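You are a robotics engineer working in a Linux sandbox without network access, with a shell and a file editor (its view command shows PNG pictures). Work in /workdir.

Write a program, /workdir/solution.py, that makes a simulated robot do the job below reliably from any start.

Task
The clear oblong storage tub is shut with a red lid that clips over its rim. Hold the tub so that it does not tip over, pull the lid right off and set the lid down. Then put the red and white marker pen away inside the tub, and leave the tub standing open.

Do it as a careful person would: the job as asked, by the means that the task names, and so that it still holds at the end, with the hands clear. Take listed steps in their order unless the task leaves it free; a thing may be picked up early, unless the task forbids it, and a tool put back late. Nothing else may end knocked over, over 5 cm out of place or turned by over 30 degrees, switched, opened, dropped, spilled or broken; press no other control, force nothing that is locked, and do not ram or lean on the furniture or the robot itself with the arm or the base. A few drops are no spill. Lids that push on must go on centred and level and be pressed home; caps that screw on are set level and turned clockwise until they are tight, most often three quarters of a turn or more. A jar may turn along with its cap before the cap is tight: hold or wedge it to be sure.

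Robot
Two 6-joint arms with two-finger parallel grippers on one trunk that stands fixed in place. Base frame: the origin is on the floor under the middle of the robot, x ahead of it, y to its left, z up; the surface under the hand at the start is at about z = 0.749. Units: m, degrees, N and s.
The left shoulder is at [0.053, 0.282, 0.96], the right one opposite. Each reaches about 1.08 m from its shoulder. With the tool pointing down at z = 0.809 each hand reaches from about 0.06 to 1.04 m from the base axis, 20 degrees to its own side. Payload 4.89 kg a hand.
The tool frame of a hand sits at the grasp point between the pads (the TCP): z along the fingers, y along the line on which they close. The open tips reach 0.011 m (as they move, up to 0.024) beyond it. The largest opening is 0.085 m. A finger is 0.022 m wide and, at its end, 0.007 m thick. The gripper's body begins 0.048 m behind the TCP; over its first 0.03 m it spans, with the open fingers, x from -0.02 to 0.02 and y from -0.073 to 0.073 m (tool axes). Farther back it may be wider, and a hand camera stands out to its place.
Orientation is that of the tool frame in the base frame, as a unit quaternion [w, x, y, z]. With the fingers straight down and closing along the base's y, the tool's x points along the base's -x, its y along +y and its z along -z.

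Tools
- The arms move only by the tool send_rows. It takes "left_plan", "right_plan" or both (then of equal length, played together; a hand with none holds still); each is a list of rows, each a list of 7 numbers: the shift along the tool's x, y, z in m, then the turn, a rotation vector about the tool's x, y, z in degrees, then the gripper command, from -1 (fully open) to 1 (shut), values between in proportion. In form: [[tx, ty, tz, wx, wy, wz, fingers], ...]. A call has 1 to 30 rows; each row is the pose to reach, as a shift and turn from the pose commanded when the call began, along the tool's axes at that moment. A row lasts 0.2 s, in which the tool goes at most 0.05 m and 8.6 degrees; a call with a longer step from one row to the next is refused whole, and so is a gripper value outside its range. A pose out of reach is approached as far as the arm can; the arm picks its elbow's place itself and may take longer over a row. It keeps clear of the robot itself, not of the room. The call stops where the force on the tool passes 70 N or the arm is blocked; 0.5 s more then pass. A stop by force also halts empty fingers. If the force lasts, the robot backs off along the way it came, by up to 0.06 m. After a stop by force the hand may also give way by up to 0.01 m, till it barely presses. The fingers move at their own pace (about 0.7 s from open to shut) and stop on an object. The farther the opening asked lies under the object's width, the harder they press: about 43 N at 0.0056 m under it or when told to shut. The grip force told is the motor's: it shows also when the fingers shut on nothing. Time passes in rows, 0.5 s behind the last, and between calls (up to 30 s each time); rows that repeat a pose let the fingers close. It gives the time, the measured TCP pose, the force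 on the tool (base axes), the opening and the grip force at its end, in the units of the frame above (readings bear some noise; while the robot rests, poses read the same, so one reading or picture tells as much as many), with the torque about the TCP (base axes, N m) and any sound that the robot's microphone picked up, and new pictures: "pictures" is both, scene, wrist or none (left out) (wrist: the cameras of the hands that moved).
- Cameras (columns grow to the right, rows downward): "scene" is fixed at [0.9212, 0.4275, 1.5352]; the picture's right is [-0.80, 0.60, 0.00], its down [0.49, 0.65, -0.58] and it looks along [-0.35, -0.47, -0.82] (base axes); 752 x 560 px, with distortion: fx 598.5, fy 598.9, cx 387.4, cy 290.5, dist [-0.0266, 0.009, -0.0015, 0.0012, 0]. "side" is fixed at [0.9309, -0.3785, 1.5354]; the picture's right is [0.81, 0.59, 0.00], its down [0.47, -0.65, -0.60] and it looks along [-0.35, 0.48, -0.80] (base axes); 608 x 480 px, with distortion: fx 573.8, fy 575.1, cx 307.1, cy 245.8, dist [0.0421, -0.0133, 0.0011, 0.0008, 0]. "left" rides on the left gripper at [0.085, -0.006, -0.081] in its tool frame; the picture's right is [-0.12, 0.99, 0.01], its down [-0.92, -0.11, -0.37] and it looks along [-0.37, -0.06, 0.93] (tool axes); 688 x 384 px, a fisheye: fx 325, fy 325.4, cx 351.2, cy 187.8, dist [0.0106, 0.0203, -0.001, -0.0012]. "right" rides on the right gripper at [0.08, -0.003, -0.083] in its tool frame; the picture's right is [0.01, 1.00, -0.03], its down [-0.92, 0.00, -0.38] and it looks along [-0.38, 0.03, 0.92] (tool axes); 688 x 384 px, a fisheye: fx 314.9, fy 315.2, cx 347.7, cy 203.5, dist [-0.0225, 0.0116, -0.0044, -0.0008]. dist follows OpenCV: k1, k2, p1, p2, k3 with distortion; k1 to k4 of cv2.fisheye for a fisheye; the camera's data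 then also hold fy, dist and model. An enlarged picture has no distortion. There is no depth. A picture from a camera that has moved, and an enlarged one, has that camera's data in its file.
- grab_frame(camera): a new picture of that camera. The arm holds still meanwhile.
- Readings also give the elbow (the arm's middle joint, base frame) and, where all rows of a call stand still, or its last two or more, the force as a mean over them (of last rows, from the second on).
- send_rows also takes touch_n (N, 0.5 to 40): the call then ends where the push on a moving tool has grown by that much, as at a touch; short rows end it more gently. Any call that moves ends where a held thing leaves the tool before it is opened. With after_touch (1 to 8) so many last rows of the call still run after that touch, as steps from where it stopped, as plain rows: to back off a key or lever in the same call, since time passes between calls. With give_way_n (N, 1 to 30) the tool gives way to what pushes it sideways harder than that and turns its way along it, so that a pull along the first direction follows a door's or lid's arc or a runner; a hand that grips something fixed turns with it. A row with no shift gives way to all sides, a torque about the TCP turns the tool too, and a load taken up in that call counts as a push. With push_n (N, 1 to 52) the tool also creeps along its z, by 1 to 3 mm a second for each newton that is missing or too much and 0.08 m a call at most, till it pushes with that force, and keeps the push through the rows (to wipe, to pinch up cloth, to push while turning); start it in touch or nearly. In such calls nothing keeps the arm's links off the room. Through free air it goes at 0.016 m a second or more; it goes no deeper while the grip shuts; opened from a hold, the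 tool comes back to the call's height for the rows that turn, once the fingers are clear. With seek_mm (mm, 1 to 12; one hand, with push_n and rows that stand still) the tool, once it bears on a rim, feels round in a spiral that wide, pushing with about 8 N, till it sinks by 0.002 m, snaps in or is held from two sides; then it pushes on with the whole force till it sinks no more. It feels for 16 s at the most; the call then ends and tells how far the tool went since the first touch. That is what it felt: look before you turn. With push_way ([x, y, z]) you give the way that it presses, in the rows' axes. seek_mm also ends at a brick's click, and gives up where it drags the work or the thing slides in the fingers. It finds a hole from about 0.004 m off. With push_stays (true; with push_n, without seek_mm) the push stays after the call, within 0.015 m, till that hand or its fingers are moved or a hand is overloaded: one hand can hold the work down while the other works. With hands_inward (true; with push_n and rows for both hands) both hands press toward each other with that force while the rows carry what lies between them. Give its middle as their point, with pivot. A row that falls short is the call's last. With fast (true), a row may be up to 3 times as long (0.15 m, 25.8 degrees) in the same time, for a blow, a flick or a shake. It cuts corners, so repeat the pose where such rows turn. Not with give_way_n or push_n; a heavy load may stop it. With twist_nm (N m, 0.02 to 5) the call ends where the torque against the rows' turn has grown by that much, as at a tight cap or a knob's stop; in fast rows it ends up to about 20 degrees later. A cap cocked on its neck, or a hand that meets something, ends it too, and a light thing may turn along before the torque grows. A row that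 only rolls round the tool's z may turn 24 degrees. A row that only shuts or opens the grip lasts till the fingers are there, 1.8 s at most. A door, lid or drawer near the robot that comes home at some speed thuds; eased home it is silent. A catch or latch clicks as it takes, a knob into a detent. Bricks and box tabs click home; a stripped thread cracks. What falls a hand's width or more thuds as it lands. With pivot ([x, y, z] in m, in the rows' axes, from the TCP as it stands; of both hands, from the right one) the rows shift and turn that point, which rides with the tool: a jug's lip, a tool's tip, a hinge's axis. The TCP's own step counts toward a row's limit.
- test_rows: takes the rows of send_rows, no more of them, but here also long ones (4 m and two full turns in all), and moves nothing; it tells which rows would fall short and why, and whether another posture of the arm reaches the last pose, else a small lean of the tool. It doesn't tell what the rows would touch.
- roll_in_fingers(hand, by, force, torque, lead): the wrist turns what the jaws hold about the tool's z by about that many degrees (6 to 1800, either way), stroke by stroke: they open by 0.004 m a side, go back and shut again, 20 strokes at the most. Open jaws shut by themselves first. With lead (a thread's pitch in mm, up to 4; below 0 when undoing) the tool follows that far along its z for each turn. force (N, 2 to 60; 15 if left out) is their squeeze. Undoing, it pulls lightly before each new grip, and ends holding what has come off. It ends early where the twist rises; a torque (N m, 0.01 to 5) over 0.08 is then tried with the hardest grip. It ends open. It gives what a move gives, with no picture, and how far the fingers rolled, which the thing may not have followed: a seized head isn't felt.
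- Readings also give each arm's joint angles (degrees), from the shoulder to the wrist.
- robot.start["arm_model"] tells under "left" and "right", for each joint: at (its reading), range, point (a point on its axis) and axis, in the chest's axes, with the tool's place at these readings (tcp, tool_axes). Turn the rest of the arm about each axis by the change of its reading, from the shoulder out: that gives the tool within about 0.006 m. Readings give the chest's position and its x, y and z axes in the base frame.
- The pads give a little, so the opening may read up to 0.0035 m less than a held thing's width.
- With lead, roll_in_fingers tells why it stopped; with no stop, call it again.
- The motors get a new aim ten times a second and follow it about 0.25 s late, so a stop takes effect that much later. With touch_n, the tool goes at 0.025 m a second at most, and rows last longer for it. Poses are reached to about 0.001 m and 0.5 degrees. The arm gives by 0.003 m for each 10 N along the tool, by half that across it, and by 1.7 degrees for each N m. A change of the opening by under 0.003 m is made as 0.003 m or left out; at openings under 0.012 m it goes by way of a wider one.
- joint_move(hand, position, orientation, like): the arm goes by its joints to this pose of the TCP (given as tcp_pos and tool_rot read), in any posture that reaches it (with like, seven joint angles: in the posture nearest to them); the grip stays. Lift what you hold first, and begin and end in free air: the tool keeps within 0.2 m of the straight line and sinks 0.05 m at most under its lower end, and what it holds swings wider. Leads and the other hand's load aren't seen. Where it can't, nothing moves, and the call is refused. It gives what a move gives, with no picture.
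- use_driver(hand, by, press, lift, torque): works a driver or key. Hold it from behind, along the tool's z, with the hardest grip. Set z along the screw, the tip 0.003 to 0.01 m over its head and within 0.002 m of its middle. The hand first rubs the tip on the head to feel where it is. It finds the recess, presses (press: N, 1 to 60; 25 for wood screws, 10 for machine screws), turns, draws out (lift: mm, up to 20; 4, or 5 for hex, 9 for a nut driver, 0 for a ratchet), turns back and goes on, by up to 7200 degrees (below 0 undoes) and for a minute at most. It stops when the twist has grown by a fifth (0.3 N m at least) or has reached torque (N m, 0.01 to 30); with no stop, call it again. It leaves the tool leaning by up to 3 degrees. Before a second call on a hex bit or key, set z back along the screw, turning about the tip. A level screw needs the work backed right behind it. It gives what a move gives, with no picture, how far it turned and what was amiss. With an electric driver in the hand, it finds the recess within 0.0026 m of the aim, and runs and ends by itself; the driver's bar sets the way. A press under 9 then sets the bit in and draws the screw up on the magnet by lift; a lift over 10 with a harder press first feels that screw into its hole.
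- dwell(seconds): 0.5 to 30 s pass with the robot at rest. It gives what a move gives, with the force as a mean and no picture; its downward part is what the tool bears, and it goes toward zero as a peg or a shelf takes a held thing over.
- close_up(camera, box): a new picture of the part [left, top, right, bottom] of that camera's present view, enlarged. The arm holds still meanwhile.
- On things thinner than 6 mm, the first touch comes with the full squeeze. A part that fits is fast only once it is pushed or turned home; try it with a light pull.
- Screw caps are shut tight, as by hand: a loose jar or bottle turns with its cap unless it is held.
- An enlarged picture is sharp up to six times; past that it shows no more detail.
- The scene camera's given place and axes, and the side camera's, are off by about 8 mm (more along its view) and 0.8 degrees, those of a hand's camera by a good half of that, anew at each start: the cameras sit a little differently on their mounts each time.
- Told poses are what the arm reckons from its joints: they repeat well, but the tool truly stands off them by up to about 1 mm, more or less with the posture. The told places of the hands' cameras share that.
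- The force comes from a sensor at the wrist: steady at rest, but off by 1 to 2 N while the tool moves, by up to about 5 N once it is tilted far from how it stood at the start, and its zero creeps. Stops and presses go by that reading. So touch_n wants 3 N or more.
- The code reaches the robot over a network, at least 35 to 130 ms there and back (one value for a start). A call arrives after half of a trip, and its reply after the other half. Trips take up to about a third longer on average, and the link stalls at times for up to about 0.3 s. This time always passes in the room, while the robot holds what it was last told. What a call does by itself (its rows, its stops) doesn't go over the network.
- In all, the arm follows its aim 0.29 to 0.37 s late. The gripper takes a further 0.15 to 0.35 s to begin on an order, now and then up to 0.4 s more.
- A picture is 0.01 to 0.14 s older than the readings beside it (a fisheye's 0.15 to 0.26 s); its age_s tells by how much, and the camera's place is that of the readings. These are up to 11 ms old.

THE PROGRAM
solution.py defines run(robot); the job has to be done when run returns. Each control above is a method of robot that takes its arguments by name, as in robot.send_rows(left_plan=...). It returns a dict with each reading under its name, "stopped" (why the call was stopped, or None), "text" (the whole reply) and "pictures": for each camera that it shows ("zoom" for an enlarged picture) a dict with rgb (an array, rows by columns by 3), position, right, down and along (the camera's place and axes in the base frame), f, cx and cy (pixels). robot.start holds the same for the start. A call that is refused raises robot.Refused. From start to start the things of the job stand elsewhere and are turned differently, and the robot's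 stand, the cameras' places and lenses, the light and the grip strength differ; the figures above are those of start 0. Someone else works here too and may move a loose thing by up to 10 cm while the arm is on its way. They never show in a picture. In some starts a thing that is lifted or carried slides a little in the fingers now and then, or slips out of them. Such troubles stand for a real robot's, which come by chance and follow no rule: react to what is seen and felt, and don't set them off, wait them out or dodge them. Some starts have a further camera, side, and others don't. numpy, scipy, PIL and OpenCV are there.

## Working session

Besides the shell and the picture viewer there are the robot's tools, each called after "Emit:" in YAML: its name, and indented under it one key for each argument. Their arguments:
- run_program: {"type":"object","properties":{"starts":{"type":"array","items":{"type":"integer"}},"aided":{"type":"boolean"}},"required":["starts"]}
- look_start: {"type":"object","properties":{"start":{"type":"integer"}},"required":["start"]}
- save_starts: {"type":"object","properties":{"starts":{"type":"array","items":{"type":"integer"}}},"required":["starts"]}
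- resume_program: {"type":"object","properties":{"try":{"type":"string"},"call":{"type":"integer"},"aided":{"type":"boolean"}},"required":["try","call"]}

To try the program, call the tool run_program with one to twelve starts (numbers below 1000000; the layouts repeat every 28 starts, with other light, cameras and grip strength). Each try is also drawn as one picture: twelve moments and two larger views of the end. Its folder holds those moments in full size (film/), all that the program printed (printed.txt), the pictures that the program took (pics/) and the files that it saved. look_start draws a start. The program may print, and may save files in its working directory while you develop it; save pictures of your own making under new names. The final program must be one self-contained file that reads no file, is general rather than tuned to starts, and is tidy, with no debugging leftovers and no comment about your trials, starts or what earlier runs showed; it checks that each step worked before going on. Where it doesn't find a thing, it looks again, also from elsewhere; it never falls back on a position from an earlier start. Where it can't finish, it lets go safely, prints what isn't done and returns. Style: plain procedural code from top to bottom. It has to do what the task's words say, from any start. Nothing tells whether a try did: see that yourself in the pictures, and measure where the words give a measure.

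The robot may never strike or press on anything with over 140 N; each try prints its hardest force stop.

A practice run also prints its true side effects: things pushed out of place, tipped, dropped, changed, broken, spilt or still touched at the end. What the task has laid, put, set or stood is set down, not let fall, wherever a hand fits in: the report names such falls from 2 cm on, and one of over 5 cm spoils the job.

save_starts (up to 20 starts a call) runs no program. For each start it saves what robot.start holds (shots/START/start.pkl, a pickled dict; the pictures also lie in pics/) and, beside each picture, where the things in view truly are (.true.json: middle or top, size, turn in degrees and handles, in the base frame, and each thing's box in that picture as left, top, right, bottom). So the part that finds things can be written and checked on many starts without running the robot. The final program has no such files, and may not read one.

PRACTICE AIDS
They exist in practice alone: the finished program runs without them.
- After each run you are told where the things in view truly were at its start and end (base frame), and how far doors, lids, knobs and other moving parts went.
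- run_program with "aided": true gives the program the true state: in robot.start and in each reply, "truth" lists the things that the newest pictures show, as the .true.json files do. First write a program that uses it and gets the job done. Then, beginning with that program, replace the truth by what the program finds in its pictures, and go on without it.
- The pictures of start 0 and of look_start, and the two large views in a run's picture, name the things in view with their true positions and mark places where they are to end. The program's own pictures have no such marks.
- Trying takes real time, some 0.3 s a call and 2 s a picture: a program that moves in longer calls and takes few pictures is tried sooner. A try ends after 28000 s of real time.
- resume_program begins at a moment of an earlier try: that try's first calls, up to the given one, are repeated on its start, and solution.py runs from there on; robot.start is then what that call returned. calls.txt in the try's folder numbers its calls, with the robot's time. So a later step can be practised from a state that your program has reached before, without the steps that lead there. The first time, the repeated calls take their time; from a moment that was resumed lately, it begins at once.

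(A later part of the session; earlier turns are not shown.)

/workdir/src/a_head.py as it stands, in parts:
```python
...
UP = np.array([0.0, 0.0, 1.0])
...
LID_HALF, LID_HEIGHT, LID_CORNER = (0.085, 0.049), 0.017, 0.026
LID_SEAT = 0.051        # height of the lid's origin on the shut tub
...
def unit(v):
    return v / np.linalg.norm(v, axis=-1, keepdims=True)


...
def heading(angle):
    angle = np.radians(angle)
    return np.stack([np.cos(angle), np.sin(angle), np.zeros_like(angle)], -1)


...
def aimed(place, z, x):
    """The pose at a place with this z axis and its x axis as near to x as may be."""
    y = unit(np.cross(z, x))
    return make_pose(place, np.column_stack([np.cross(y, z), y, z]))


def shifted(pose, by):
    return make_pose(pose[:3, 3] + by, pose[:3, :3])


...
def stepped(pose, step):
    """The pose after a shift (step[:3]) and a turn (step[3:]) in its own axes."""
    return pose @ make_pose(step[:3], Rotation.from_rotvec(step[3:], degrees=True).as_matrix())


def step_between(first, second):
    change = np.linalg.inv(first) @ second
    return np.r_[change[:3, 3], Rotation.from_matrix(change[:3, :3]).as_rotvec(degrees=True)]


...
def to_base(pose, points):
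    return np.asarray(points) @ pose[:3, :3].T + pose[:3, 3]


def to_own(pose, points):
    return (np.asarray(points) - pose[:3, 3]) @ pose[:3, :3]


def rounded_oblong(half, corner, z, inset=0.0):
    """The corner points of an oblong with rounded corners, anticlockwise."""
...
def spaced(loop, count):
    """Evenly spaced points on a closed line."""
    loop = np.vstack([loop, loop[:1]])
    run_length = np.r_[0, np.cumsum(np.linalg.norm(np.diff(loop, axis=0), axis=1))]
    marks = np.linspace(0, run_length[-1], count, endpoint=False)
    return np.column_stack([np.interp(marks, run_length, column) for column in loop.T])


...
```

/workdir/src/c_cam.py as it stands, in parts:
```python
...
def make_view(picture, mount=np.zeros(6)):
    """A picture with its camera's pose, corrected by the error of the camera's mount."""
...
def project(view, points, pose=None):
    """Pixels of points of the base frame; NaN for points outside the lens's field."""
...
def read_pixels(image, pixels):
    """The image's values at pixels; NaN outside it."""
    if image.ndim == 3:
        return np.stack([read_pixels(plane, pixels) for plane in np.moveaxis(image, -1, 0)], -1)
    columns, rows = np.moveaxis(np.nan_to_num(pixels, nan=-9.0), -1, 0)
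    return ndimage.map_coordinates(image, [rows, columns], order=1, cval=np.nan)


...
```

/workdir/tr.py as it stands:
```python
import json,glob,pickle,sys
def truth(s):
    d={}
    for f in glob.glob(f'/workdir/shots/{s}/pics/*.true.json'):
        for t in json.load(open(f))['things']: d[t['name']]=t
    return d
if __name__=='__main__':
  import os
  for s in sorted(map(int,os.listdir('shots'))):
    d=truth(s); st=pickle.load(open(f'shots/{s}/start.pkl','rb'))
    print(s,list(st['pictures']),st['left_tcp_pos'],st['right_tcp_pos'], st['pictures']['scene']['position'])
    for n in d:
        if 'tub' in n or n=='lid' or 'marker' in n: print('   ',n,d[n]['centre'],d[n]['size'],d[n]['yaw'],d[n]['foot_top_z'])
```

Emit:
run_program:
  starts: [0,1,2,6,7,9,33,36,38,41]
  aided: true

```text
start 0: the program ran to its end; ended at 19 s after 13 calls; force stops 0; side effects: none; picture: runs/013_start0/film.png
truly, at the start (base frame, m): trimmings tub middle [0.837, 0.156, 0.779], turned -57.0 degrees; marker pen middle [0.714, -0.175, 0.758], turned 31.0 degrees; small spray bottle trigger middle [0.765, -0.249, 0.929], turned to -0.0 degrees (shut 0.0, open 20.0); small spray bottle middle [0.789, -0.268, 0.861], turned -39.0 degrees; box lid middle [0.877, -0.144, 0.838], turned -152.0 degrees; gift box middle [0.877, -0.144, 0.794], turned -152.0 degrees; lid middle [0.837, 0.156, 0.808], turned -57.0 degrees; hand vacuum power button middle [0.529, -0.51, 0.901], slid to -0.0 (shut 0.0, open 0.002); hand vacuum middle [0.568, -0.439, 0.825], turned -119.0 degrees; kitchen scale tare button middle [0.731, -0.457, 0.768], slid to -0.0 (shut 0.0, open 0.002); gold sequin jar cap middle [1.007, -0.076, 0.822], turned -118.0 degrees; sequin dish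 middle [0.947, -0.358, 0.772], turned -163.0 degrees; kitchen scale middle [0.832, -0.477, 0.758], turned -133.0 degrees; light green pom-pom middle [0.999, -0.239, 0.762], turned -155.0 degrees
truly, at the end (base frame, m): trimmings tub middle [0.837, 0.156, 0.779], turned -57.0 degrees; marker pen middle [0.714, -0.175, 0.758], turned 31.0 degrees; lid middle [0.837, 0.156, 0.808], turned -57.0 degrees; small spray bottle trigger middle [0.765, -0.249, 0.929], turned to -0.0 degrees (shut 0.0, open 20.0); box lid middle [0.877, -0.144, 0.838], turned -152.0 degrees; ball of twine middle [1.122, 0.22, 0.782], turned -121.0 degrees; small spray bottle middle [0.789, -0.268, 0.861], turned -39.0 degrees; gift box middle [0.877, -0.144, 0.794], turned -152.0 degrees; gold sequin jar middle [1.007, -0.076, 0.787], turned -118.0 degrees; gold sequin jar cap middle [1.007, -0.076, 0.822], turned -118.0 degrees
truly, parts that move: small spray bottle trigger turns from 0 (shut) to 20 (open) degrees: -0 at the start, -0 to -0 on the way, -0 at the end; hand vacuum power button slides from 0 (shut) to 2 (open) mm: -0 at the start, -0 to -0 on the way, -0 at the end; kitchen scale tare button slides from 0 (shut) to 2 (open) mm: -0 at the start, -0 to -0 on the way, -0 at the end

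start 1: the program ran to its end; ended at 20 s after 13 calls; force stops 0; side effects: none; picture: runs/013_start1/film.png
truly, at the start (base frame, m): trimmings tub middle [0.865, 0.086, 0.785], turned -35.0 degrees; marker pen middle [0.646, -0.158, 0.764], turned -141.0 degrees; small spray bottle trigger middle [0.82, -0.333, 0.935], turned to -0.0 degrees (shut 0.0, open 20.0); hand vacuum power button middle [0.545, -0.561, 0.907], slid to -0.0 (shut 0.0, open 0.002); lid middle [0.865, 0.086, 0.814], turned -35.0 degrees; hand vacuum middle [0.603, -0.507, 0.831], turned -137.0 degrees
truly, at the end (base frame, m): trimmings tub middle [0.865, 0.086, 0.785], turned -35.0 degrees; marker pen middle [0.646, -0.158, 0.764], turned -141.0 degrees; lid middle [0.865, 0.086, 0.814], turned -35.0 degrees; small spray bottle trigger middle [0.82, -0.333, 0.935], turned to -0.0 degrees (shut 0.0, open 20.0); box lid middle [0.895, -0.181, 0.851], turned -137.0 degrees; gold sequin jar middle [1.024, -0.092, 0.793], turned -117.0 degrees; gift box middle [0.895, -0.181, 0.803], turned -137.0 degrees; gold sequin jar cap middle [1.024, -0.092, 0.828], turned -117.0 degrees; ball of twine middle [1.155, 0.169, 0.789], turned -95.0 degrees; small spray bottle middle [0.85, -0.334, 0.867], turned -2.0 degrees
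truly, parts that move: small spray bottle trigger turns from 0 (shut) to 20 (open) degrees: -0 at the start, -0 to -0 on the way, -0 at the end; hand vacuum power button slides from 0 (shut) to 2 (open) mm: -0 at the start, -0 to -0 on the way, -0 at the end

start 2: the program crashed; ended at 10 s after 6 calls; force stops 0; side effects: none; picture: runs/013_start2/film.png
truly, at the start (base frame, m): trimmings tub middle [0.863, 0.267, 0.786], turned -57.0 degrees; marker pen middle [0.773, 0.077, 0.765], turned -112.0 degrees; small spray bottle trigger middle [0.819, -0.095, 0.936], turned to -0.0 degrees (shut 0.0, open 20.0); small spray bottle middle [0.84, -0.118, 0.868], turned -47.0 degrees; hand vacuum power button middle [0.635, -0.431, 0.908], slid to -0.0 (shut 0.0, open 0.002); hand vacuum middle [0.685, -0.369, 0.832], turned -129.0 degrees; kitchen scale tare button middle [0.841, -0.317, 0.775], slid to -0.0 (shut 0.0, open 0.002); box lid middle [0.953, -0.012, 0.852], turned -133.0 degrees; lid middle [0.863, 0.267, 0.815], turned -57.0 degrees; gift box middle [0.953, -0.012, 0.804], turned -133.0 degrees
truly, at the end (base frame, m): trimmings tub middle [0.863, 0.267, 0.786], turned -57.0 degrees; marker pen middle [0.773, 0.077, 0.765], turned -112.0 degrees; lid middle [0.863, 0.267, 0.815], turned -57.0 degrees; small spray bottle trigger middle [0.819, -0.095, 0.936], turned to -0.0 degrees (shut 0.0, open 20.0); small spray bottle middle [0.84, -0.118, 0.868], turned -47.0 degrees; gold sequin jar cap middle [1.065, 0.098, 0.829], turned 178.0 degrees; hand vacuum power button middle [0.635, -0.431, 0.908], slid to -0.0 (shut 0.0, open 0.002); ball of twine middle [1.077, 0.465, 0.789], turned -154.0 degrees; gold sequin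 jar middle [1.065, 0.098, 0.794], turned 178.0 degrees; box lid middle [0.953, -0.012, 0.852], turned -133.0 degrees; hand vacuum middle [0.685, -0.369, 0.832], turned -129.0 degrees; gift box middle [0.953, -0.012, 0.804], turned -133.0 degrees; kitchen scale tare button middle [0.841, -0.317, 0.775], slid to -0.0 (shut 0.0, open 0.002); glue brush middle [1.245, 0.4, 0.761], turned -139.0 degrees
truly, parts that move: small spray bottle trigger turns from 0 (shut) to 20 (open) degrees: -0 at the start, -0 to -0 on the way, -0 at the end; hand vacuum power button slides from 0 (shut) to 2 (open) mm: -0 at the start, -0 to -0 on the way, -0 at the end; kitchen scale tare button slides from 0 (shut) to 2 (open) mm: -0 at the start, -0 to -0 on the way, -0 at the end
Traceback (most recent call last):
  File "solution.py", line 312, in run
    swing_to(job,'left',shifted(pre,UP*0.16-a*0.1),-1)
    ~~~~~~~~^^^^^^^^^^^^^^^^^^^^^^^^^^^^^^^^^^^^^^^^^^
  File "solution.py", line 227, in swing_to
    raise Setback(f"a pose is out of the {hand} hand's reach")
<run_path>.Setback: a pose is out of the left hand's reach

start 6: the program ran to its end; ended at 20 s after 13 calls; force stops 0; side effects: none; picture: runs/013_start6/film.png
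truly, at the start (base frame, m): trimmings tub middle [0.81, 0.124, 0.778], turned -59.0 degrees; marker pen middle [0.545, -0.082, 0.757], turned -164.0 degrees; small spray bottle trigger middle [0.7, -0.276, 0.928], turned to -0.0 degrees (shut 0.0, open 20.0); small spray bottle middle [0.695, -0.306, 0.86], turned -101.0 degrees; box lid middle [0.848, -0.209, 0.843], turned -122.0 degrees; lid middle [0.81, 0.124, 0.807], turned -59.0 degrees; gift box middle [0.848, -0.209, 0.795], turned -122.0 degrees; hand vacuum power button middle [0.512, -0.524, 0.9], slid to -0.0 (shut 0.0, open 0.002); hand vacuum middle [0.544, -0.45, 0.823], turned -113.0 degrees; kitchen scale tare button middle [0.74, -0.452, 0.767], slid to -0.0 (shut 0.0, open 0.002); gold sequin jar cap middle [0.942, -0.099, 0.821], turned -171.0 degrees; gold sequin jar middle [0.942, -0.099, 0.786], turned -171.0 degrees
truly, at the end (base frame, m): trimmings tub middle [0.81, 0.124, 0.778], turned -59.0 degrees; marker pen middle [0.545, -0.082, 0.757], turned -164.0 degrees; lid middle [0.81, 0.124, 0.807], turned -59.0 degrees; ball of twine middle [1.071, 0.247, 0.783], turned 167.0 degrees; gold sequin jar middle [0.942, -0.099, 0.786], turned -171.0 degrees; gold sequin jar cap middle [0.942, -0.099, 0.821], turned -171.0 degrees; small spray bottle trigger middle [0.7, -0.276, 0.928], turned to -0.0 degrees (shut 0.0, open 20.0)
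truly, parts that move: small spray bottle trigger turns from 0 (shut) to 20 (open) degrees: -0 at the start, -0 to -0 on the way, -0 at the end; hand vacuum power button slides from 0 (shut) to 2 (open) mm: -0 at the start, -0 to -0 on the way, -0 at the end; kitchen scale tare button slides from 0 (shut) to 2 (open) mm: -0 at the start, -0 to -0 on the way, -0 at the end

start 7: the program ran to its end; ended at 20 s after 13 calls; force stops 0; side effects: none; picture: runs/013_start7/film.png
truly, at the start (base frame, m): trimmings tub middle [0.874, 0.157, 0.783], turned -25.0 degrees; marker pen middle [0.784, -0.026, 0.762], turned 140.0 degrees; small spray bottle trigger middle [0.809, -0.214, 0.933], turned to -0.0 degrees (shut 0.0, open 20.0); lid middle [0.874, 0.157, 0.813], turned -25.0 degrees; hand vacuum power button middle [0.634, -0.52, 0.905], slid to -0.0 (shut 0.0, open 0.002); small spray bottle middle [0.83, -0.236, 0.866], turned -45.0 degrees; hand vacuum middle [0.668, -0.447, 0.829], turned -115.0 degrees
truly, at the end (base frame, m): trimmings tub middle [0.874, 0.157, 0.783], turned -25.0 degrees; marker pen middle [0.784, -0.026, 0.762], turned 140.0 degrees; lid middle [0.874, 0.157, 0.813], turned -25.0 degrees; small spray bottle trigger middle [0.809, -0.214, 0.933], turned to -0.0 degrees (shut 0.0, open 20.0); box lid middle [0.928, -0.132, 0.848], turned -115.0 degrees; small spray bottle middle [0.83, -0.236, 0.866], turned -45.0 degrees; ball of twine middle [1.091, 0.342, 0.79], turned -169.0 degrees; gold sequin jar middle [1.025, -0.043, 0.791], turned -139.0 degrees; gold sequin jar cap middle [1.025, -0.043, 0.826], turned -139.0 degrees; gift box middle [0.928, -0.132, 0.801], turned -115.0 degrees
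truly, parts that move: small spray bottle trigger turns from 0 (shut) to 20 (open) degrees: -0 at the start, -0 to -0 on the way, -0 at the end; hand vacuum power button slides from 0 (shut) to 2 (open) mm: -0 at the start, -0 to -0 on the way, -0 at the end

start 9: the program crashed; ended at 10 s after 6 calls; force stops 0; side effects: none; picture: runs/013_start9/film.png
truly, at the start (base frame, m): trimmings tub middle [0.572, 0.601, 0.771], turned -3.0 degrees; marker pen middle [0.584, 0.317, 0.75], turned -7.0 degrees; lid middle [0.572, 0.601, 0.8], turned -3.0 degrees; hand vacuum power button middle [0.729, -0.086, 0.893], slid to -0.0 (shut 0.0, open 0.002); small spray bottle trigger middle [0.73, 0.269, 0.921], turned to -0.0 degrees (shut 0.0, open 20.0); hand vacuum middle [0.709, -0.009, 0.817], turned -76.0 degrees; small spray bottle middle [0.755, 0.252, 0.853], turned -33.0 degrees
truly, at the end (base frame, m): trimmings tub middle [0.572, 0.601, 0.771], turned -3.0 degrees; marker pen middle [0.584, 0.317, 0.75], turned -7.0 degrees; lid middle [0.572, 0.601, 0.8], turned -3.0 degrees; ball of twine middle [0.661, 0.83, 0.777], turned -49.0 degrees; gold sequin jar cap middle [0.848, 0.56, 0.814], turned -141.0 degrees; gold sequin jar middle [0.848, 0.56, 0.779], turned -141.0 degrees; hand vacuum power button middle [0.729, -0.086, 0.893], slid to -0.0 (shut 0.0, open 0.002); small spray bottle trigger middle [0.73, 0.269, 0.921], turned to -0.0 degrees (shut 0.0, open 20.0); box lid middle [0.827, 0.355, 0.832], turned -129.0 degrees; hand vacuum middle [0.709, -0.009, 0.817], turned -76.0 degrees; gift box middle [0.827, 0.355, 0.786], turned -129.0 degrees; small spray bottle middle [0.755, 0.252, 0.853], turned -33.0 degrees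; light green pom-pom middle [0.916, 0.452, 0.753], turned -108.0 degrees
truly, parts that move: hand vacuum power button slides from 0 (shut) to 2 (open) mm: -0 at the start, -0 to -0 on the way, -0 at the end; small spray bottle trigger turns from 0 (shut) to 20 (open) degrees: -0 at the start, -0 to -0 on the way, -0 at the end
Traceback (most recent call last):
  File "solution.py", line 312, in run
    swing_to(job,'left',shifted(pre,UP*0.16-a*0.1),-1)
    ~~~~~~~~^^^^^^^^^^^^^^^^^^^^^^^^^^^^^^^^^^^^^^^^^^
  File "solution.py", line 227, in swing_to
    raise Setback(f"a pose is out of the {hand} hand's reach")
<run_path>.Setback: a pose is out of the left hand's reach

start 33: the program ran to its end; ended at 20 s after 13 calls; force stops 0; side effects: none; picture: runs/013_start33/film.png
truly, at the start (base frame, m): trimmings tub middle [0.851, 0.104, 0.776], turned -55.0 degrees; marker pen middle [0.639, -0.099, 0.755], turned -84.0 degrees; small spray bottle trigger middle [0.779, -0.252, 0.926], turned to -0.0 degrees (shut 0.0, open 20.0); small spray bottle middle [0.777, -0.282, 0.858], turned -92.0 degrees; box lid middle [0.879, -0.185, 0.839], turned -127.0 degrees; hand vacuum power button middle [0.542, -0.55, 0.898], slid to -0.0 (shut 0.0, open 0.002); gift box middle [0.879, -0.185, 0.792], turned -127.0 degrees; lid middle [0.851, 0.104, 0.805], turned -55.0 degrees; hand vacuum middle [0.598, -0.493, 0.822], turned -134.0 degrees
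truly, at the end (base frame, m): trimmings tub middle [0.851, 0.104, 0.776], turned -55.0 degrees; marker pen middle [0.639, -0.099, 0.755], turned -84.0 degrees; lid middle [0.851, 0.104, 0.805], turned -55.0 degrees; ball of twine middle [1.07, 0.233, 0.783], turned -175.0 degrees; small spray bottle trigger middle [0.779, -0.252, 0.926], turned to -0.0 degrees (shut 0.0, open 20.0); gold sequin jar middle [0.989, -0.117, 0.784], turned -90.0 degrees; gold sequin jar cap middle [0.989, -0.117, 0.819], turned -90.0 degrees; gift box middle [0.879, -0.185, 0.792], turned -127.0 degrees; box lid middle [0.879, -0.185, 0.839], turned -127.0 degrees; small spray bottle middle [0.777, -0.282, 0.858], turned -92.0 degrees; glue brush middle [1.231, 0.21, 0.751], turned -144.0 degrees
truly, parts that move: small spray bottle trigger turns from 0 (shut) to 20 (open) degrees: -0 at the start, -0 to -0 on the way, -0 at the end; hand vacuum power button slides from 0 (shut) to 2 (open) mm: -0 at the start, -0 to -0 on the way, -0 at the end

start 36: the program ran to its end; ended at 20 s after 13 calls; force stops 0; side effects: none; picture: runs/013_start36/film.png
truly, at the start (base frame, m): trimmings tub middle [0.849, 0.117, 0.79], turned -48.0 degrees; marker pen middle [0.729, -0.038, 0.769], turned -61.0 degrees; small spray bottle trigger middle [0.763, -0.276, 0.94], turned to -0.0 degrees (shut 0.0, open 20.0); small spray bottle middle [0.763, -0.306, 0.872], turned -89.0 degrees; box lid middle [0.902, -0.202, 0.85], turned -131.0 degrees
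truly, at the end (base frame, m): trimmings tub middle [0.849, 0.117, 0.79], turned -48.0 degrees; marker pen middle [0.729, -0.038, 0.769], turned -61.0 degrees; lid middle [0.849, 0.117, 0.819], turned -48.0 degrees; small spray bottle trigger middle [0.763, -0.276, 0.94], turned to -0.0 degrees (shut 0.0, open 20.0); gold sequin jar middle [1.037, -0.046, 0.798], turned -74.0 degrees; gold sequin jar cap middle [1.037, -0.046, 0.833], turned -74.0 degrees; ball of twine middle [1.13, 0.346, 0.797], turned -152.0 degrees; box lid middle [0.902, -0.202, 0.85], turned -131.0 degrees; gift box middle [0.902, -0.202, 0.805], turned -131.0 degrees; small spray bottle middle [0.763, -0.306, 0.872], turned -89.0 degrees
truly, parts that move: small spray bottle trigger turns from 0 (shut) to 20 (open) degrees: -0 at the start, -0 to -0 on the way, -0 at the end

start 38: the program ran to its end; ended at 20 s after 13 calls; force stops 0; side effects: none; picture: runs/013_start38/film.png
truly, at the start (base frame, m): trimmings tub middle [0.868, 0.0, 0.786], turned -50.0 degrees; marker pen middle [0.663, -0.193, 0.765], turned 20.0 degrees; small spray bottle trigger middle [0.729, -0.354, 0.936], turned to -0.0 degrees (shut 0.0, open 20.0); small spray bottle middle [0.757, -0.366, 0.868], turned -22.0 degrees; hand vacuum power button middle [0.487, -0.6, 0.908], slid to -0.0 (shut 0.0, open 0.002); lid middle [0.868, 0.0, 0.815], turned -50.0 degrees; box lid middle [0.856, -0.269, 0.854], turned -142.0 degrees; hand vacuum middle [0.559, -0.564, 0.831], turned -153.0 degrees; gift box middle [0.856, -0.269, 0.805], turned -142.0 degrees
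truly, at the end (base frame, m): trimmings tub middle [0.868, 0.0, 0.786], turned -50.0 degrees; marker pen middle [0.663, -0.193, 0.765], turned 20.0 degrees; lid middle [0.868, 0.0, 0.815], turned -50.0 degrees; ball of twine middle [1.09, 0.109, 0.788], turned -165.0 degrees; small spray bottle trigger middle [0.729, -0.354, 0.936], turned to -0.0 degrees (shut 0.0, open 20.0); box lid middle [0.856, -0.269, 0.854], turned -142.0 degrees; gift box middle [0.856, -0.269, 0.805], turned -142.0 degrees; small spray bottle middle [0.757, -0.366, 0.868], turned -22.0 degrees; gold sequin jar middle [1.004, -0.29, 0.794], turned -148.0 degrees; gold sequin jar cap middle [1.004, -0.29, 0.829], turned -148.0 degrees
truly, parts that move: small spray bottle trigger turns from 0 (shut) to 20 (open) degrees: -0 at the start, -0 to -0 on the way, -0 at the end; hand vacuum power button slides from 0 (shut) to 2 (open) mm: -0 at the start, -0 to -0 on the way, -0 at the end

start 41: the program ran to its end; ended at 19 s after 13 calls; force stops 0; side effects: none; picture: runs/013_start41/film.png
truly, at the start (base frame, m): trimmings tub middle [0.856, 0.107, 0.779], turned -45.0 degrees; marker pen middle [0.71, -0.228, 0.758], turned 72.0 degrees; small spray bottle trigger middle [0.787, -0.295, 0.929], turned to -0.0 degrees (shut 0.0, open 20.0); small spray bottle middle [0.812, -0.312, 0.862], turned -35.0 degrees; box lid middle [0.942, -0.207, 0.844], turned -107.0 degrees; hand vacuum power button middle [0.576, -0.585, 0.901], slid to -0.0 (shut 0.0, open 0.002); kitchen scale tare button middle [0.797, -0.497, 0.768], slid to -0.0 (shut 0.0, open 0.002); hand vacuum middle [0.609, -0.511, 0.825], turned -114.0 degrees; gift box middle [0.942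, -0.207, 0.797], turned -107.0 degrees; ink pad lid middle [0.715, -0.582, 0.765], turned to -0.0 degrees (shut 0.0, open 178.0); ink pad middle [0.717, -0.583, 0.756], turned -125.0 degrees; kitchen scale middle [0.899, -0.503, 0.758], turned -126.0 degrees; sequin dish middle [0.996, -0.37, 0.772], turned -169.0 degrees; gold sequin jar cap middle [1.023, -0.103, 0.822], turned -128.0 degrees; lid middle [0.856, 0.107, 0.809], turned -45.0 degrees; white pom-pom middle [1.052, -0.289, 0.762], turned -134.0 degrees
truly, at the end (base frame, m): trimmings tub middle [0.856, 0.107, 0.779], turned -45.0 degrees; marker pen middle [0.71, -0.228, 0.758], turned 72.0 degrees; lid middle [0.856, 0.107, 0.809], turned -45.0 degrees; small spray bottle trigger middle [0.787, -0.295, 0.929], turned to -0.0 degrees (shut 0.0, open 20.0); ball of twine middle [1.099, 0.237, 0.784], turned -84.0 degrees; small spray bottle middle [0.812, -0.312, 0.862], turned -35.0 degrees; gold sequin jar middle [1.023, -0.103, 0.787], turned -128.0 degrees; gold sequin jar cap middle [1.023, -0.103, 0.822], turned -128.0 degrees; box lid middle [0.942, -0.207, 0.844], turned -107.0 degrees; gift box middle [0.942, -0.207, 0.797], turned -107.0 degrees
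truly, parts that move: small spray bottle trigger turns from 0 (shut) to 20 (open) degrees: -0 at the start, -0 to -0 on the way, -0 at the end; hand vacuum power button slides from 0 (shut) to 2 (open) mm: -0 at the start, -0 to -0 on the way, -0 at the end; kitchen scale tare button slides from 0 (shut) to 2 (open) mm: -0 at the start, -0 to -0 on the way, -0 at the end; ink pad lid turns from 0 (shut) to 178 (open) degrees: -0 at the start, -0 to -0 on the way, -0 at the end
```

```bash
cd /workdir; cat > src/d_lid.py <<'E'
# ---------------------------------------------------------------- finding things

def table_grid(centre, reach, cell):
    """A level square grid of points round a centre."""
    marks = np.arange(-reach, reach, cell)
    return centre + np.stack([*np.meshgrid(marks, marks, indexing="ij"), np.zeros((len(marks),) * 2)], -1)


def red_spots(view, centre, reach, size):
    """The places in a level plane that are redder than their surroundings, reddest first."""
    grid = table_grid(centre, reach, 0.004)
    red = np.nan_to_num(read_pixels(view.red, project(view, grid)))
    spots = ndimage.gaussian_filter(red, size / 0.004) - ndimage.gaussian_filter(red, 2.5 * size / 0.004)
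    peaks = (spots == ndimage.maximum_filter(spots, 5)) & (spots > 0.025)
    return grid[peaks][np.argsort(-spots[peaks])][:40]


def climb(score, pose, steps, rounds=3):
    """Shift and turn a pose by ever smaller steps for as long as its score rises."""
    best = score(pose)
    moves = [sign * row for row in np.diag(steps) if row.any() for sign in (1, -1)]
    for scale in 0.5 ** np.arange(rounds):
        for _ in range(15):
            trials = [stepped(pose, scale * step) for step in moves]
            scores = [score(trial) for trial in trials]
            if max(scores) <= best:
                break
            best, pose = max(scores), trials[np.argmax(scores)]
    return best, pose


LID_BODY = np.vstack([rounded_oblong(LID_HALF, LID_CORNER, z, inset)
                      for z, inset in [(0, 0), (0.0125, 0), (LID_HEIGHT, 0.004)]])
LID_RINGS = np.array([spaced(rounded_oblong(LID_HALF, LID_CORNER, 0.01, inset), 40)
                      for inset in (-0.016, 0.006, 0.024)])


def lid_score(view, pose):
    """About 1 where an evenly red oblong of the lid's size lies in less red surroundings."""
    outside, inside, middle = read_pixels(view.red, project(view, to_base(pose, LID_RINGS)))
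    contrast = np.nan_to_num(np.minimum(inside, middle) - np.maximum(outside, 0.03))
    return np.tanh(contrast / 0.07).mean()


def spot_lids(view, centre, reach):
    """Rough level poses of what looks like the lid near a centre, with their scores."""
    found = []
    for spot in red_spots(view, centre + 0.01 * UP, reach, 0.035)[:4]:
        guesses = [aimed(spot - 0.01 * UP, UP, heading(angle)) for angle in range(0, 180, 15)]
        guess = max(guesses, key=lambda pose: lid_score(view, pose))
        found.append(climb(lambda pose: lid_score(view, pose), guess, [0.012, 0.012, 0, 0, 0, 8]))
    return [(score, pose) for score, pose in found if score > 0.45]


def lid_outline(view, pose, span):
    """Points of the lid's silhouette, their outward normals, and where the picture has that edge."""
    sight = aimed(view.pose[:3, 3], unit(pose[:3, 3] - view.pose[:3, 3]), view.pose[:3, 0])
    rays = to_own(sight, to_base(pose, LID_BODY))
    points = spaced(LID_BODY[cv2.convexHull(np.float32(rays[:, :2] / rays[:, 2:]), returnPoints=False)[:, 0]], 120)
    pixels = project(view, to_base(pose, points))
    along = unit(np.roll(pixels, -1, 0) - np.roll(pixels, 1, 0))
    normals = np.column_stack([along[:, 1], -along[:, 0]])
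    offsets = np.arange(-span - 2, span + 2.1, 0.5)
    scan = pixels[:, None] + offsets[:, None] * normals[:, None]
    red, colour = read_pixels(view.red, scan), read_pixels(view.colour, scan)
    fall = np.nan_to_num(red[:, :-8] - red[:, 8:])
    slope = np.nan_to_num(np.linalg.norm(colour[:, 3:-5] - colour[:, 5:-3], axis=-1))
    offsets = offsets[4:-4]
    weight = slope ** 2 * (np.abs(offsets - offsets[fall.argmax(1), None]) <= 2) + 1e-9
    edges = pixels + normals * (weight @ offsets / weight.sum(1))[:, None]
    on_flap = (np.abs(points[:, 0]) > LID_HALF[0] - 0.01) & (np.abs(points[:, 1]) < 0.028)
    keep = (fall.max(1) > 0.04) & ~on_flap
    return points[keep], normals[keep], edges[keep], np.count_nonzero(~on_flap)


def fit_lid(views, pose, free, mount=None):
    """Fit the lid's silhouette to views, changing the listed parts of its pose.

    With a mount error given, the views are of one hand camera and that error is fitted too.
    Returns the pose, the mount error and the share of the outline that fits in the worst view.
    """
    mount_spread = np.array([0.004] * 3 + [0.45] * 3)
    pose_scale = np.array([0.004] * 3 + [1.0] * 3)[free]

    def unpack(values):
        step = np.zeros(6)
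        step[free] = values[6:] * pose_scale
        return stepped(pose, step), None if mount is None else values[:6] * mount_spread

    def misses(values):
        lid, error = unpack(values)
        cameras = [view.pose if error is None else stepped(view.told, error) for view in views]
        return [np.nan_to_num(((project(view, to_base(lid, points), camera) - edges) * normals).sum(1), nan=9.0)
                for view, camera, (points, normals, edges, _) in zip(views, cameras, outlines)]

    for span in (24, 12, 5, 3):
        outlines = [lid_outline(view, pose, span) for view in views]
        first = np.r_[np.zeros(6) if mount is None else mount / mount_spread, np.zeros(len(free))]
        values = least_squares(lambda v: np.r_[np.concatenate(misses(v)), v[:6], 0.01 * v[6:]], first,
                               loss="cauchy", f_scale=span / 4, max_nfev=25).x
        share = min(np.count_nonzero(np.abs(miss) < 1.5) / outline[3]
                    for miss, outline in zip(misses(values), outlines))
        pose, mount = unpack(values)
        if mount is not None:
            for view in views:
                view.pose = stepped(view.told, mount)
    return pose, mount, share


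E
cat > dev.py <<'E'
import glob,pickle,time,sys,json
exec(''.join(open(f).read() for f in sorted(glob.glob('/workdir/src/[a-y]_*.py'))))
np.set_printoptions(precision=4,suppress=True,linewidth=200)
def logs():
    for f in sorted(glob.glob('/workdir/runs/013*/**/log.pkl',recursive=True)):
        log,st=pickle.load(open(f,'rb')); T={t['name']:t for t in st['truth']}
        yield f.split('/')[3],log,st,T
def tubpose(t): return aimed(np.array([*t['centre'][:2],(t['foot_top_z'][0]+t['centre'][2]-0.0303+t['foot_top_z'][1]-0.0606)/3]),UP,heading(t['yaw']))
def err(a,b):
    s=step_between(a,b if a[:3,0]@b[:3,0]>0 else stepped(b,np.array([0,0,0,0,0,180.]))); return np.r_[s[:3]*1000,s[5]].round(1)
E
cat > t.py <<'E'
from dev import *
import tr
for s in range(14):
    st=pickle.load(open(f'shots/{s}/start.pkl','rb')); L=shifted(tubpose(tr.truth(s)['trimmings tub']),UP*LID_SEAT)
    t0=time.time(); o=[]
    for cam,p in st['pictures'].items():
        o+=[(round(float(sc),2),cam,int(np.hypot(*err(L,q)[:2])),int(err(L,q)[3])) for sc,q in spot_lids(make_view(p),np.array([.65,0,.8]),0.85)]
    print(s,sorted(o,reverse=True),round(time.time()-t0,1))
ims=[]
for name,log,st,T in logs():
    L=shifted(tubpose(T['trimmings tub']),UP*LID_SEAT)
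    V=[make_view(l[1]) for l in log if l[0]!='strip']
    sc,p=max(spot_lids(V[0],L[:3,3],0.2),key=lambda x:x[0]); t0=time.time()
    p,m,sh=fit_lid(V[:3],p,[0,1,2,5],np.zeros(6)); e3=err(L,p)
    p,m,sh2=fit_lid(V,p,[0,1,2,5],m)
    print(name,round(sc,2),e3,round(sh,2),err(L,p),round(sh2,2),m,round(time.time()-t0,1))
    for v in (V[1],V[4]):
        im=cv2.resize(v.lens['rgb'][...,::-1],None,fx=2,fy=2); pts,n,e,_=lid_outline(v,p,3)
        for u in project(v,to_base(p,pts)): cv2.circle(im,tuple(np.int32(u*2+1)),1,(0,255,0),-1)
        ims.append(im[130:630,450:950] if v is V[1] else im[0:500,400:1100])
cv2.imwrite('m0.png',np.vstack([np.hstack(ims[k:k+2]) for k in (0,4)]))
E
python3 t.py
```

```text
0 [(1.0, 'side', 15, 1), (1.0, 'scene', 4, -1), (1.0, 'right', 7, 1), (0.9, 'left', 11, 10), (0.46, 'right', 332, -12)] 0.3
1 [(0.99, 'scene', 18, 1), (0.9, 'side', 11, -1), (0.61, 'scene', 269, -40), (0.55, 'right', 293, 20)] 0.3
2 [(1.0, 'side', 8, -3), (1.0, 'scene', 14, -1), (1.0, 'left', 13, 2), (0.99, 'right', 7, 3), (0.51, 'side', 289, 12), (0.46, 'right', 309, 73)] 0.3
3 [(1.0, 'side', 12, -2), (1.0, 'scene', 28, 0), (0.99, 'left', 9, -2), (0.72, 'right', 23, -15), (0.7, 'scene', 292, -28), (0.55, 'right', 306, 24)] 0.3
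4 [(1.0, 'side', 3, 1), (1.0, 'scene', 11, -5), (0.91, 'right', 12, -8), (0.72, 'scene', 253, -28), (0.66, 'left', 14, 14), (0.54, 'side', 283, 28)] 0.3
5 [(1.0, 'left', 3, 3), (0.99, 'scene', 26, 3), (0.79, 'side', 6, 1), (0.73, 'left', 233, -7), (0.69, 'right', 39, -78), (0.47, 'right', 293, -11), (0.47, 'right', 268, -80)] 0.3
6 [(1.0, 'side', 14, 1), (0.98, 'scene', 8, -3), (0.94, 'right', 6, 3), (0.73, 'side', 315, -22)] 0.3
7 [(0.99, 'side', 11, 1), (0.78, 'scene', 6, 2), (0.62, 'side', 351, 57), (0.59, 'right', 312, 10), (0.59, 'left', 296, -18)] 0.3
8 [(1.0, 'side', 8, -1), (1.0, 'scene', 16, 1), (0.84, 'left', 9, 5), (0.59, 'right', 343, 35), (0.54, 'scene', 293, -1)] 0.3
9 [(0.97, 'scene', 18, -3), (0.96, 'right', 9, -1), (0.96, 'left', 7, -1), (0.81, 'side', 9, -1), (0.65, 'left', 310, -10)] 0.3
10 [(1.0, 'side', 16, 1), (1.0, 'scene', 3, -1), (0.75, 'side', 257, -6), (0.64, 'left', 601, 31), (0.56, 'right', 33, -80), (0.5, 'left', 194, 71)] 0.3
11 [(0.99, 'side', 23, 0), (0.92, 'scene', 12, 0), (0.72, 'right', 310, 58), (0.54, 'right', 31, -70), (0.48, 'left', 29, 45)] 0.3
12 [(0.99, 'scene', 24, -3), (0.9, 'side', 2, 1), (0.67, 'left', 14, 20), (0.55, 'right', 290, 55), (0.5, 'right', 29, -88), (0.48, 'side', 274, -1), (0.46, 'left', 589, 70)] 0.3
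13 [(0.99, 'scene', 14, 0), (0.98, 'side', 2, -8), (0.95, 'left', 2, 0), (0.7, 'scene', 292, -59)] 0.3
013_start0 1.0 [-0.7 -0.3  5.5 -0. ] 0.96 [-1.4 -0.6  4.2  0.1] 0.59 [ 0.0077  0.004   0.0028 -0.2453  0.2358 -0.1636] 0.2
013_start1 0.99 [-0.3  0.3  0.4 -0.3] 0.94 [-0.8  0.5  3.7 -0.1] 0.46 [-0.0004  0.0006 -0.0089 -0.1321  0.394  -0.0206] 0.2
013_start33 1.0 [-0.7 -0.4  1.8 -0.5] 0.95 [-1.  -0.5  4.2 -0.5] 0.46 [-0.0018 -0.0006 -0.0142 -0.2714  0.6522  0.1046] 0.2
013_start36 1.0 [ 0.   0.6  0.7 -0.6] 0.95 [-0.3  0.6  4.3 -0.7] 0.36 [-0.0028  0.0062  0.0123 -0.0033  0.3355  0.073 ] 0.3
013_start38 0.97 [ 0.4 -0.  -1.6  1.1] 0.95 [-0.2 -0.1  2.4 -0.6] 0.64 [ 0.0019 -0.0001 -0.0012 -0.1279 -0.4456  0.6762] 0.2
013_start41 0.97 [ 0.1  0.  -2.  -0.3] 0.98 [-0.5 -0.1  4.4 -0.1] 0.61 [ 0.0015  0.004  -0.004   0.0383  0.2146 -0.1844] 0.2
013_start6 0.88 [  0.2  -1.4 -19.2   0.8] 0.94 [ 0.2 -1.1  2.6 -0.8] 0.64 [-0.0022 -0.0006 -0.0183 -0.2261  0.9884  1.7271] 0.2
013_start7 0.76 [ 0.  -0.3 -1.7  0. ] 0.95 [-0.  -0.5  2.7  1.1] 0.77 [ 0.0066  0.0036 -0.0031  0.0995 -0.1646 -1.2089] 0.2
```

View /workdir/m0.png

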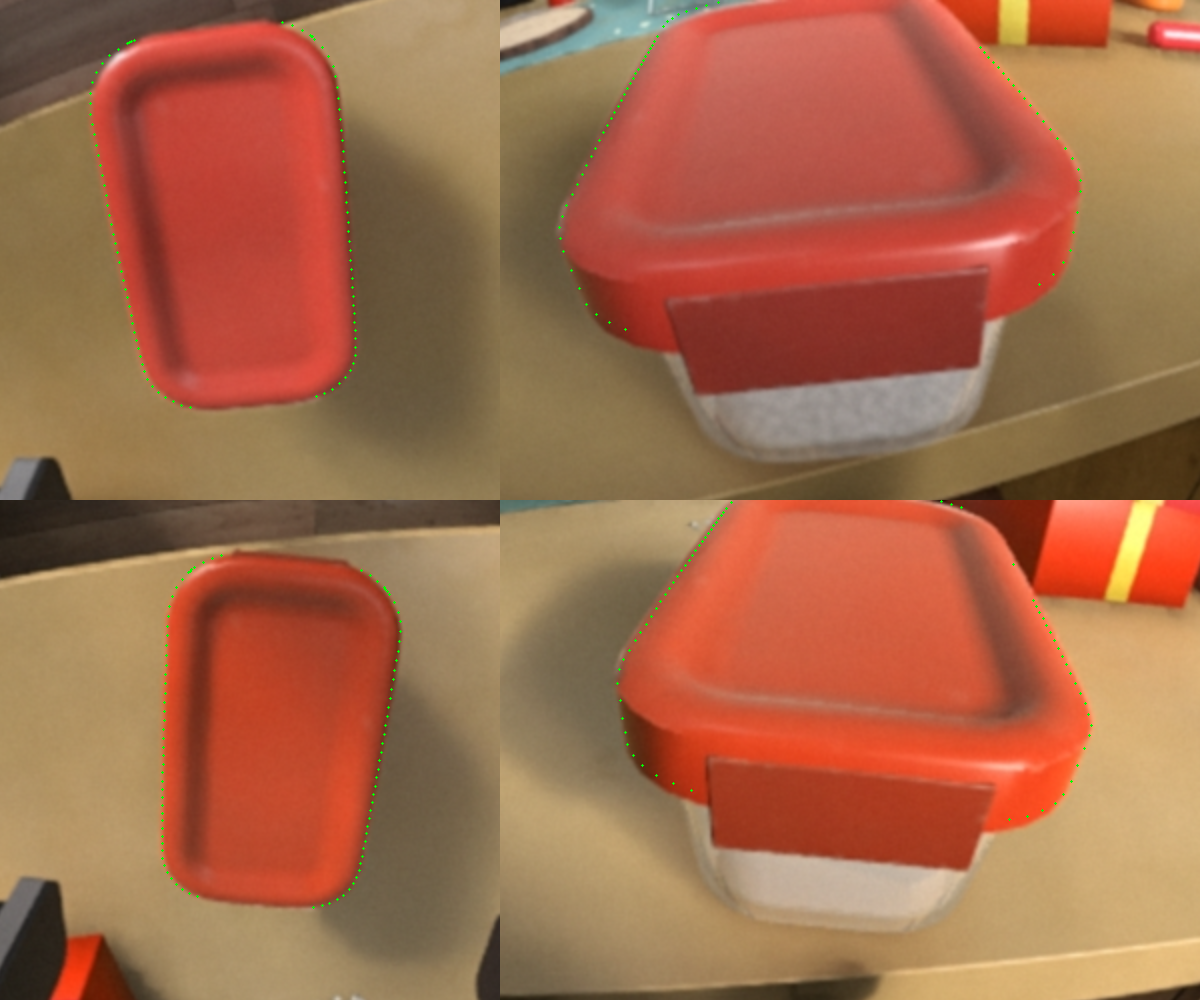

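```bash
cd /workdir; sed -i 's/mount_spread = np.array(\[0.004\] \* 3 + \[0.45\] \* 3)/mount_spread = np.array([0.004, 0.004, 0.009, 0.45, 0.45, 0.7])/' src/d_lid.py; cat > t.py <<'E'
import dev
from dev import *
D=[]
for name,log,st,T in logs():
    L=shifted(tubpose(T['trimmings tub']),UP*LID_SEAT)
    V=[make_view(l[1]) for l in log if l[0]!='strip']
    p,m,sh=fit_lid(V[:3],L,[0,1,2,5],np.zeros(6))
    p,m,sh=fit_lid(V,p,[0,1,2,5],m)
    D.append([L,V,m,np.zeros(3)])
def body(q):
    return np.vstack([rounded_oblong((q[0],q[1]),q[2],z,i) for z,i in [(q[3],q[7]),(q[4],0),(q[5],q[6])]])
def hull_d(view,cam,pose,B,edges,fs):
    sight = aimed(cam[:3, 3], unit(pose[:3, 3] - cam[:3, 3]), cam[:3, 0])
    rays = to_own(sight, to_base(pose, B))
    pts = spaced(B[cv2.convexHull(np.float32(rays[:, :2] / rays[:, 2:]), returnPoints=False)[:, 0]], 400)
    px=project(view,to_base(pose,pts),cam); c=np.array([view.lens['cx'],view.lens['cy']]); px=c+(px-c)*(1+fs)
    al=unit(np.roll(px,-1,0)-np.roll(px,1,0)); n=np.c_[al[:,1],-al[:,0]]
    k=np.nanargmin(((edges[:,None]-px[None])**2).sum(-1),1)
    return ((edges-px[k])*n[k]).sum(1)
q=np.array([0.085,0.049,0.026,0.003,0.016,0.02,0.004,0])
x=np.concatenate([q*1000]+[np.r_[d[2][:3]*1000,d[2][3:],0,0,0,0,0] for d in D])
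from scipy.sparse import lil_matrix
for it in range(3):
    dev.LID_BODY=body(x[:8]/1000); E=[]
    def un(x,i):
        y=x[8+11*i:19+11*i]; return stepped(D[i][0],np.r_[y[6:9]/1000,0,0,y[9]]),np.r_[y[:3]/1000,y[3:6]],y
    for i,d in enumerate(D):
        p,m,y=un(x,i)
        for v in d[1]: v.pose=stepped(v.told,m)
        E.append([lid_outline(v,p,4)[2] for v in d[1]])
    def res(x,split=False):
        B=body(x[:8]/1000); o=[]
        for i,d in enumerate(D):
            p,m,y=un(x,i)
            o.append(np.concatenate([hull_d(v,stepped(v.told,m),p,B,e,y[10]/100) for v,e in zip(d[1],E[i])]+[y/np.array([4,4,9,.45,.45,.7,1,1,.3,1,FS])]))
        return o if split else np.concatenate(o)
    FS=float(sys.argv[1])
    o=res(x,True); Sp=lil_matrix((sum(map(len,o)),len(x))); Sp[:,:8]=1; k=0
    for i,r in enumerate(o): Sp[k:k+len(r),8+11*i:19+11*i]=1; k+=len(r)
    from scipy.optimize._numdiff import approx_derivative
    r=least_squares(res,x,jac=lambda x:approx_derivative(res,x,method='2-point',abs_step=0.02,sparsity=Sp).toarray(),loss='soft_l1',f_scale=0.7,max_nfev=12); x=r.x
    print(x[:8].round(2),np.median(abs(r.fun)),(abs(r.fun)<1.5).mean())
print(x[8:].reshape(-1,11).round(2))
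E
python3 t.py 0.01; python3 t.py 1
```

```text
[84.39 48.83 27.57  0.76 16.62 18.7   4.27  0.09] 0.2730609986279838 0.9778930131004366
[84.31 48.7  28.03  0.19 16.31 18.42  4.72  0.18] 0.24492052284353588 0.970108695652174
[84.36 48.42 29.22 -0.28 14.79 16.41  2.97  0.14] 0.21080042819270262 0.9711934156378601
[[  7.38   1.54   7.97  -0.61   0.33  -0.22  -0.35  -0.38   0.18   0.07  -0.  ]
 [ -1.1   -0.02  -3.81  -0.13   0.57   0.09  -0.2    0.54   0.01  -0.35  -0.  ]
 [ -0.97  -1.94  -9.04  -0.41   0.5   -0.11  -0.77  -0.41   0.61  -0.28  -0.  ]
 [ -2.48   6.04  17.67   0.13   0.25  -0.28   0.09   0.6    0.13  -0.36  -0.  ]
 [  2.32  -2.3    3.57  -0.37  -0.55   0.3    0.12   0.03  -1.55  -0.22   0.  ]
 [  1.57   2.5    1.12  -0.02   0.22  -0.06  -0.03  -0.07  -0.01  -0.26   0.  ]
 [ -0.91  -1.5  -14.32  -0.26   0.78   0.86   0.27  -0.96  -0.77  -0.05  -0.  ]
 [  4.72   1.52   0.5   -0.25   0.19  -0.25  -0.03  -0.51  -0.19   0.18   0.  ]]
[84.37 48.42 29.13  0.38 14.86 17.19  4.14  0.09] 0.20528778769581968 0.9781659388646288
[84.11 48.37 28.92 -0.36 14.69 16.06  2.28  0.17] 0.20340315179750731 0.9693989071038251
[83.96 48.34 28.8  -0.47 14.64 15.84  1.81  0.18] 0.2015918343774138 0.9688183807439825
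[[  7.33   1.41   8.28  -0.62   0.33  -0.22  -0.28  -0.35   0.16   0.05   0.09]
 [ -1.11  -0.12  -2.46  -0.13   0.59   0.1   -0.07   0.56  -0.08  -0.37  -0.36]
 [ -1.22  -1.99  -8.46  -0.41   0.54  -0.02  -0.69  -0.41   0.45  -0.42   0.05]
 [ -2.38   6.01  18.06   0.14   0.22  -0.3    0.11   0.58   0.03  -0.36   0.1 ]
 [  2.38  -2.22   3.24  -0.33  -0.56   0.28   0.06   0.04  -1.67  -0.21   0.45]
 [  1.59   2.49   0.74  -0.01   0.22  -0.08  -0.06  -0.05  -0.07  -0.24   0.42]
 [ -1.01  -1.68 -13.58  -0.27   0.79   0.87   0.38  -0.95  -0.89  -0.07  -0.05]
 [  4.84   1.75  -0.    -0.19   0.16  -0.29  -0.1   -0.51  -0.32   0.24   0.53]]
```

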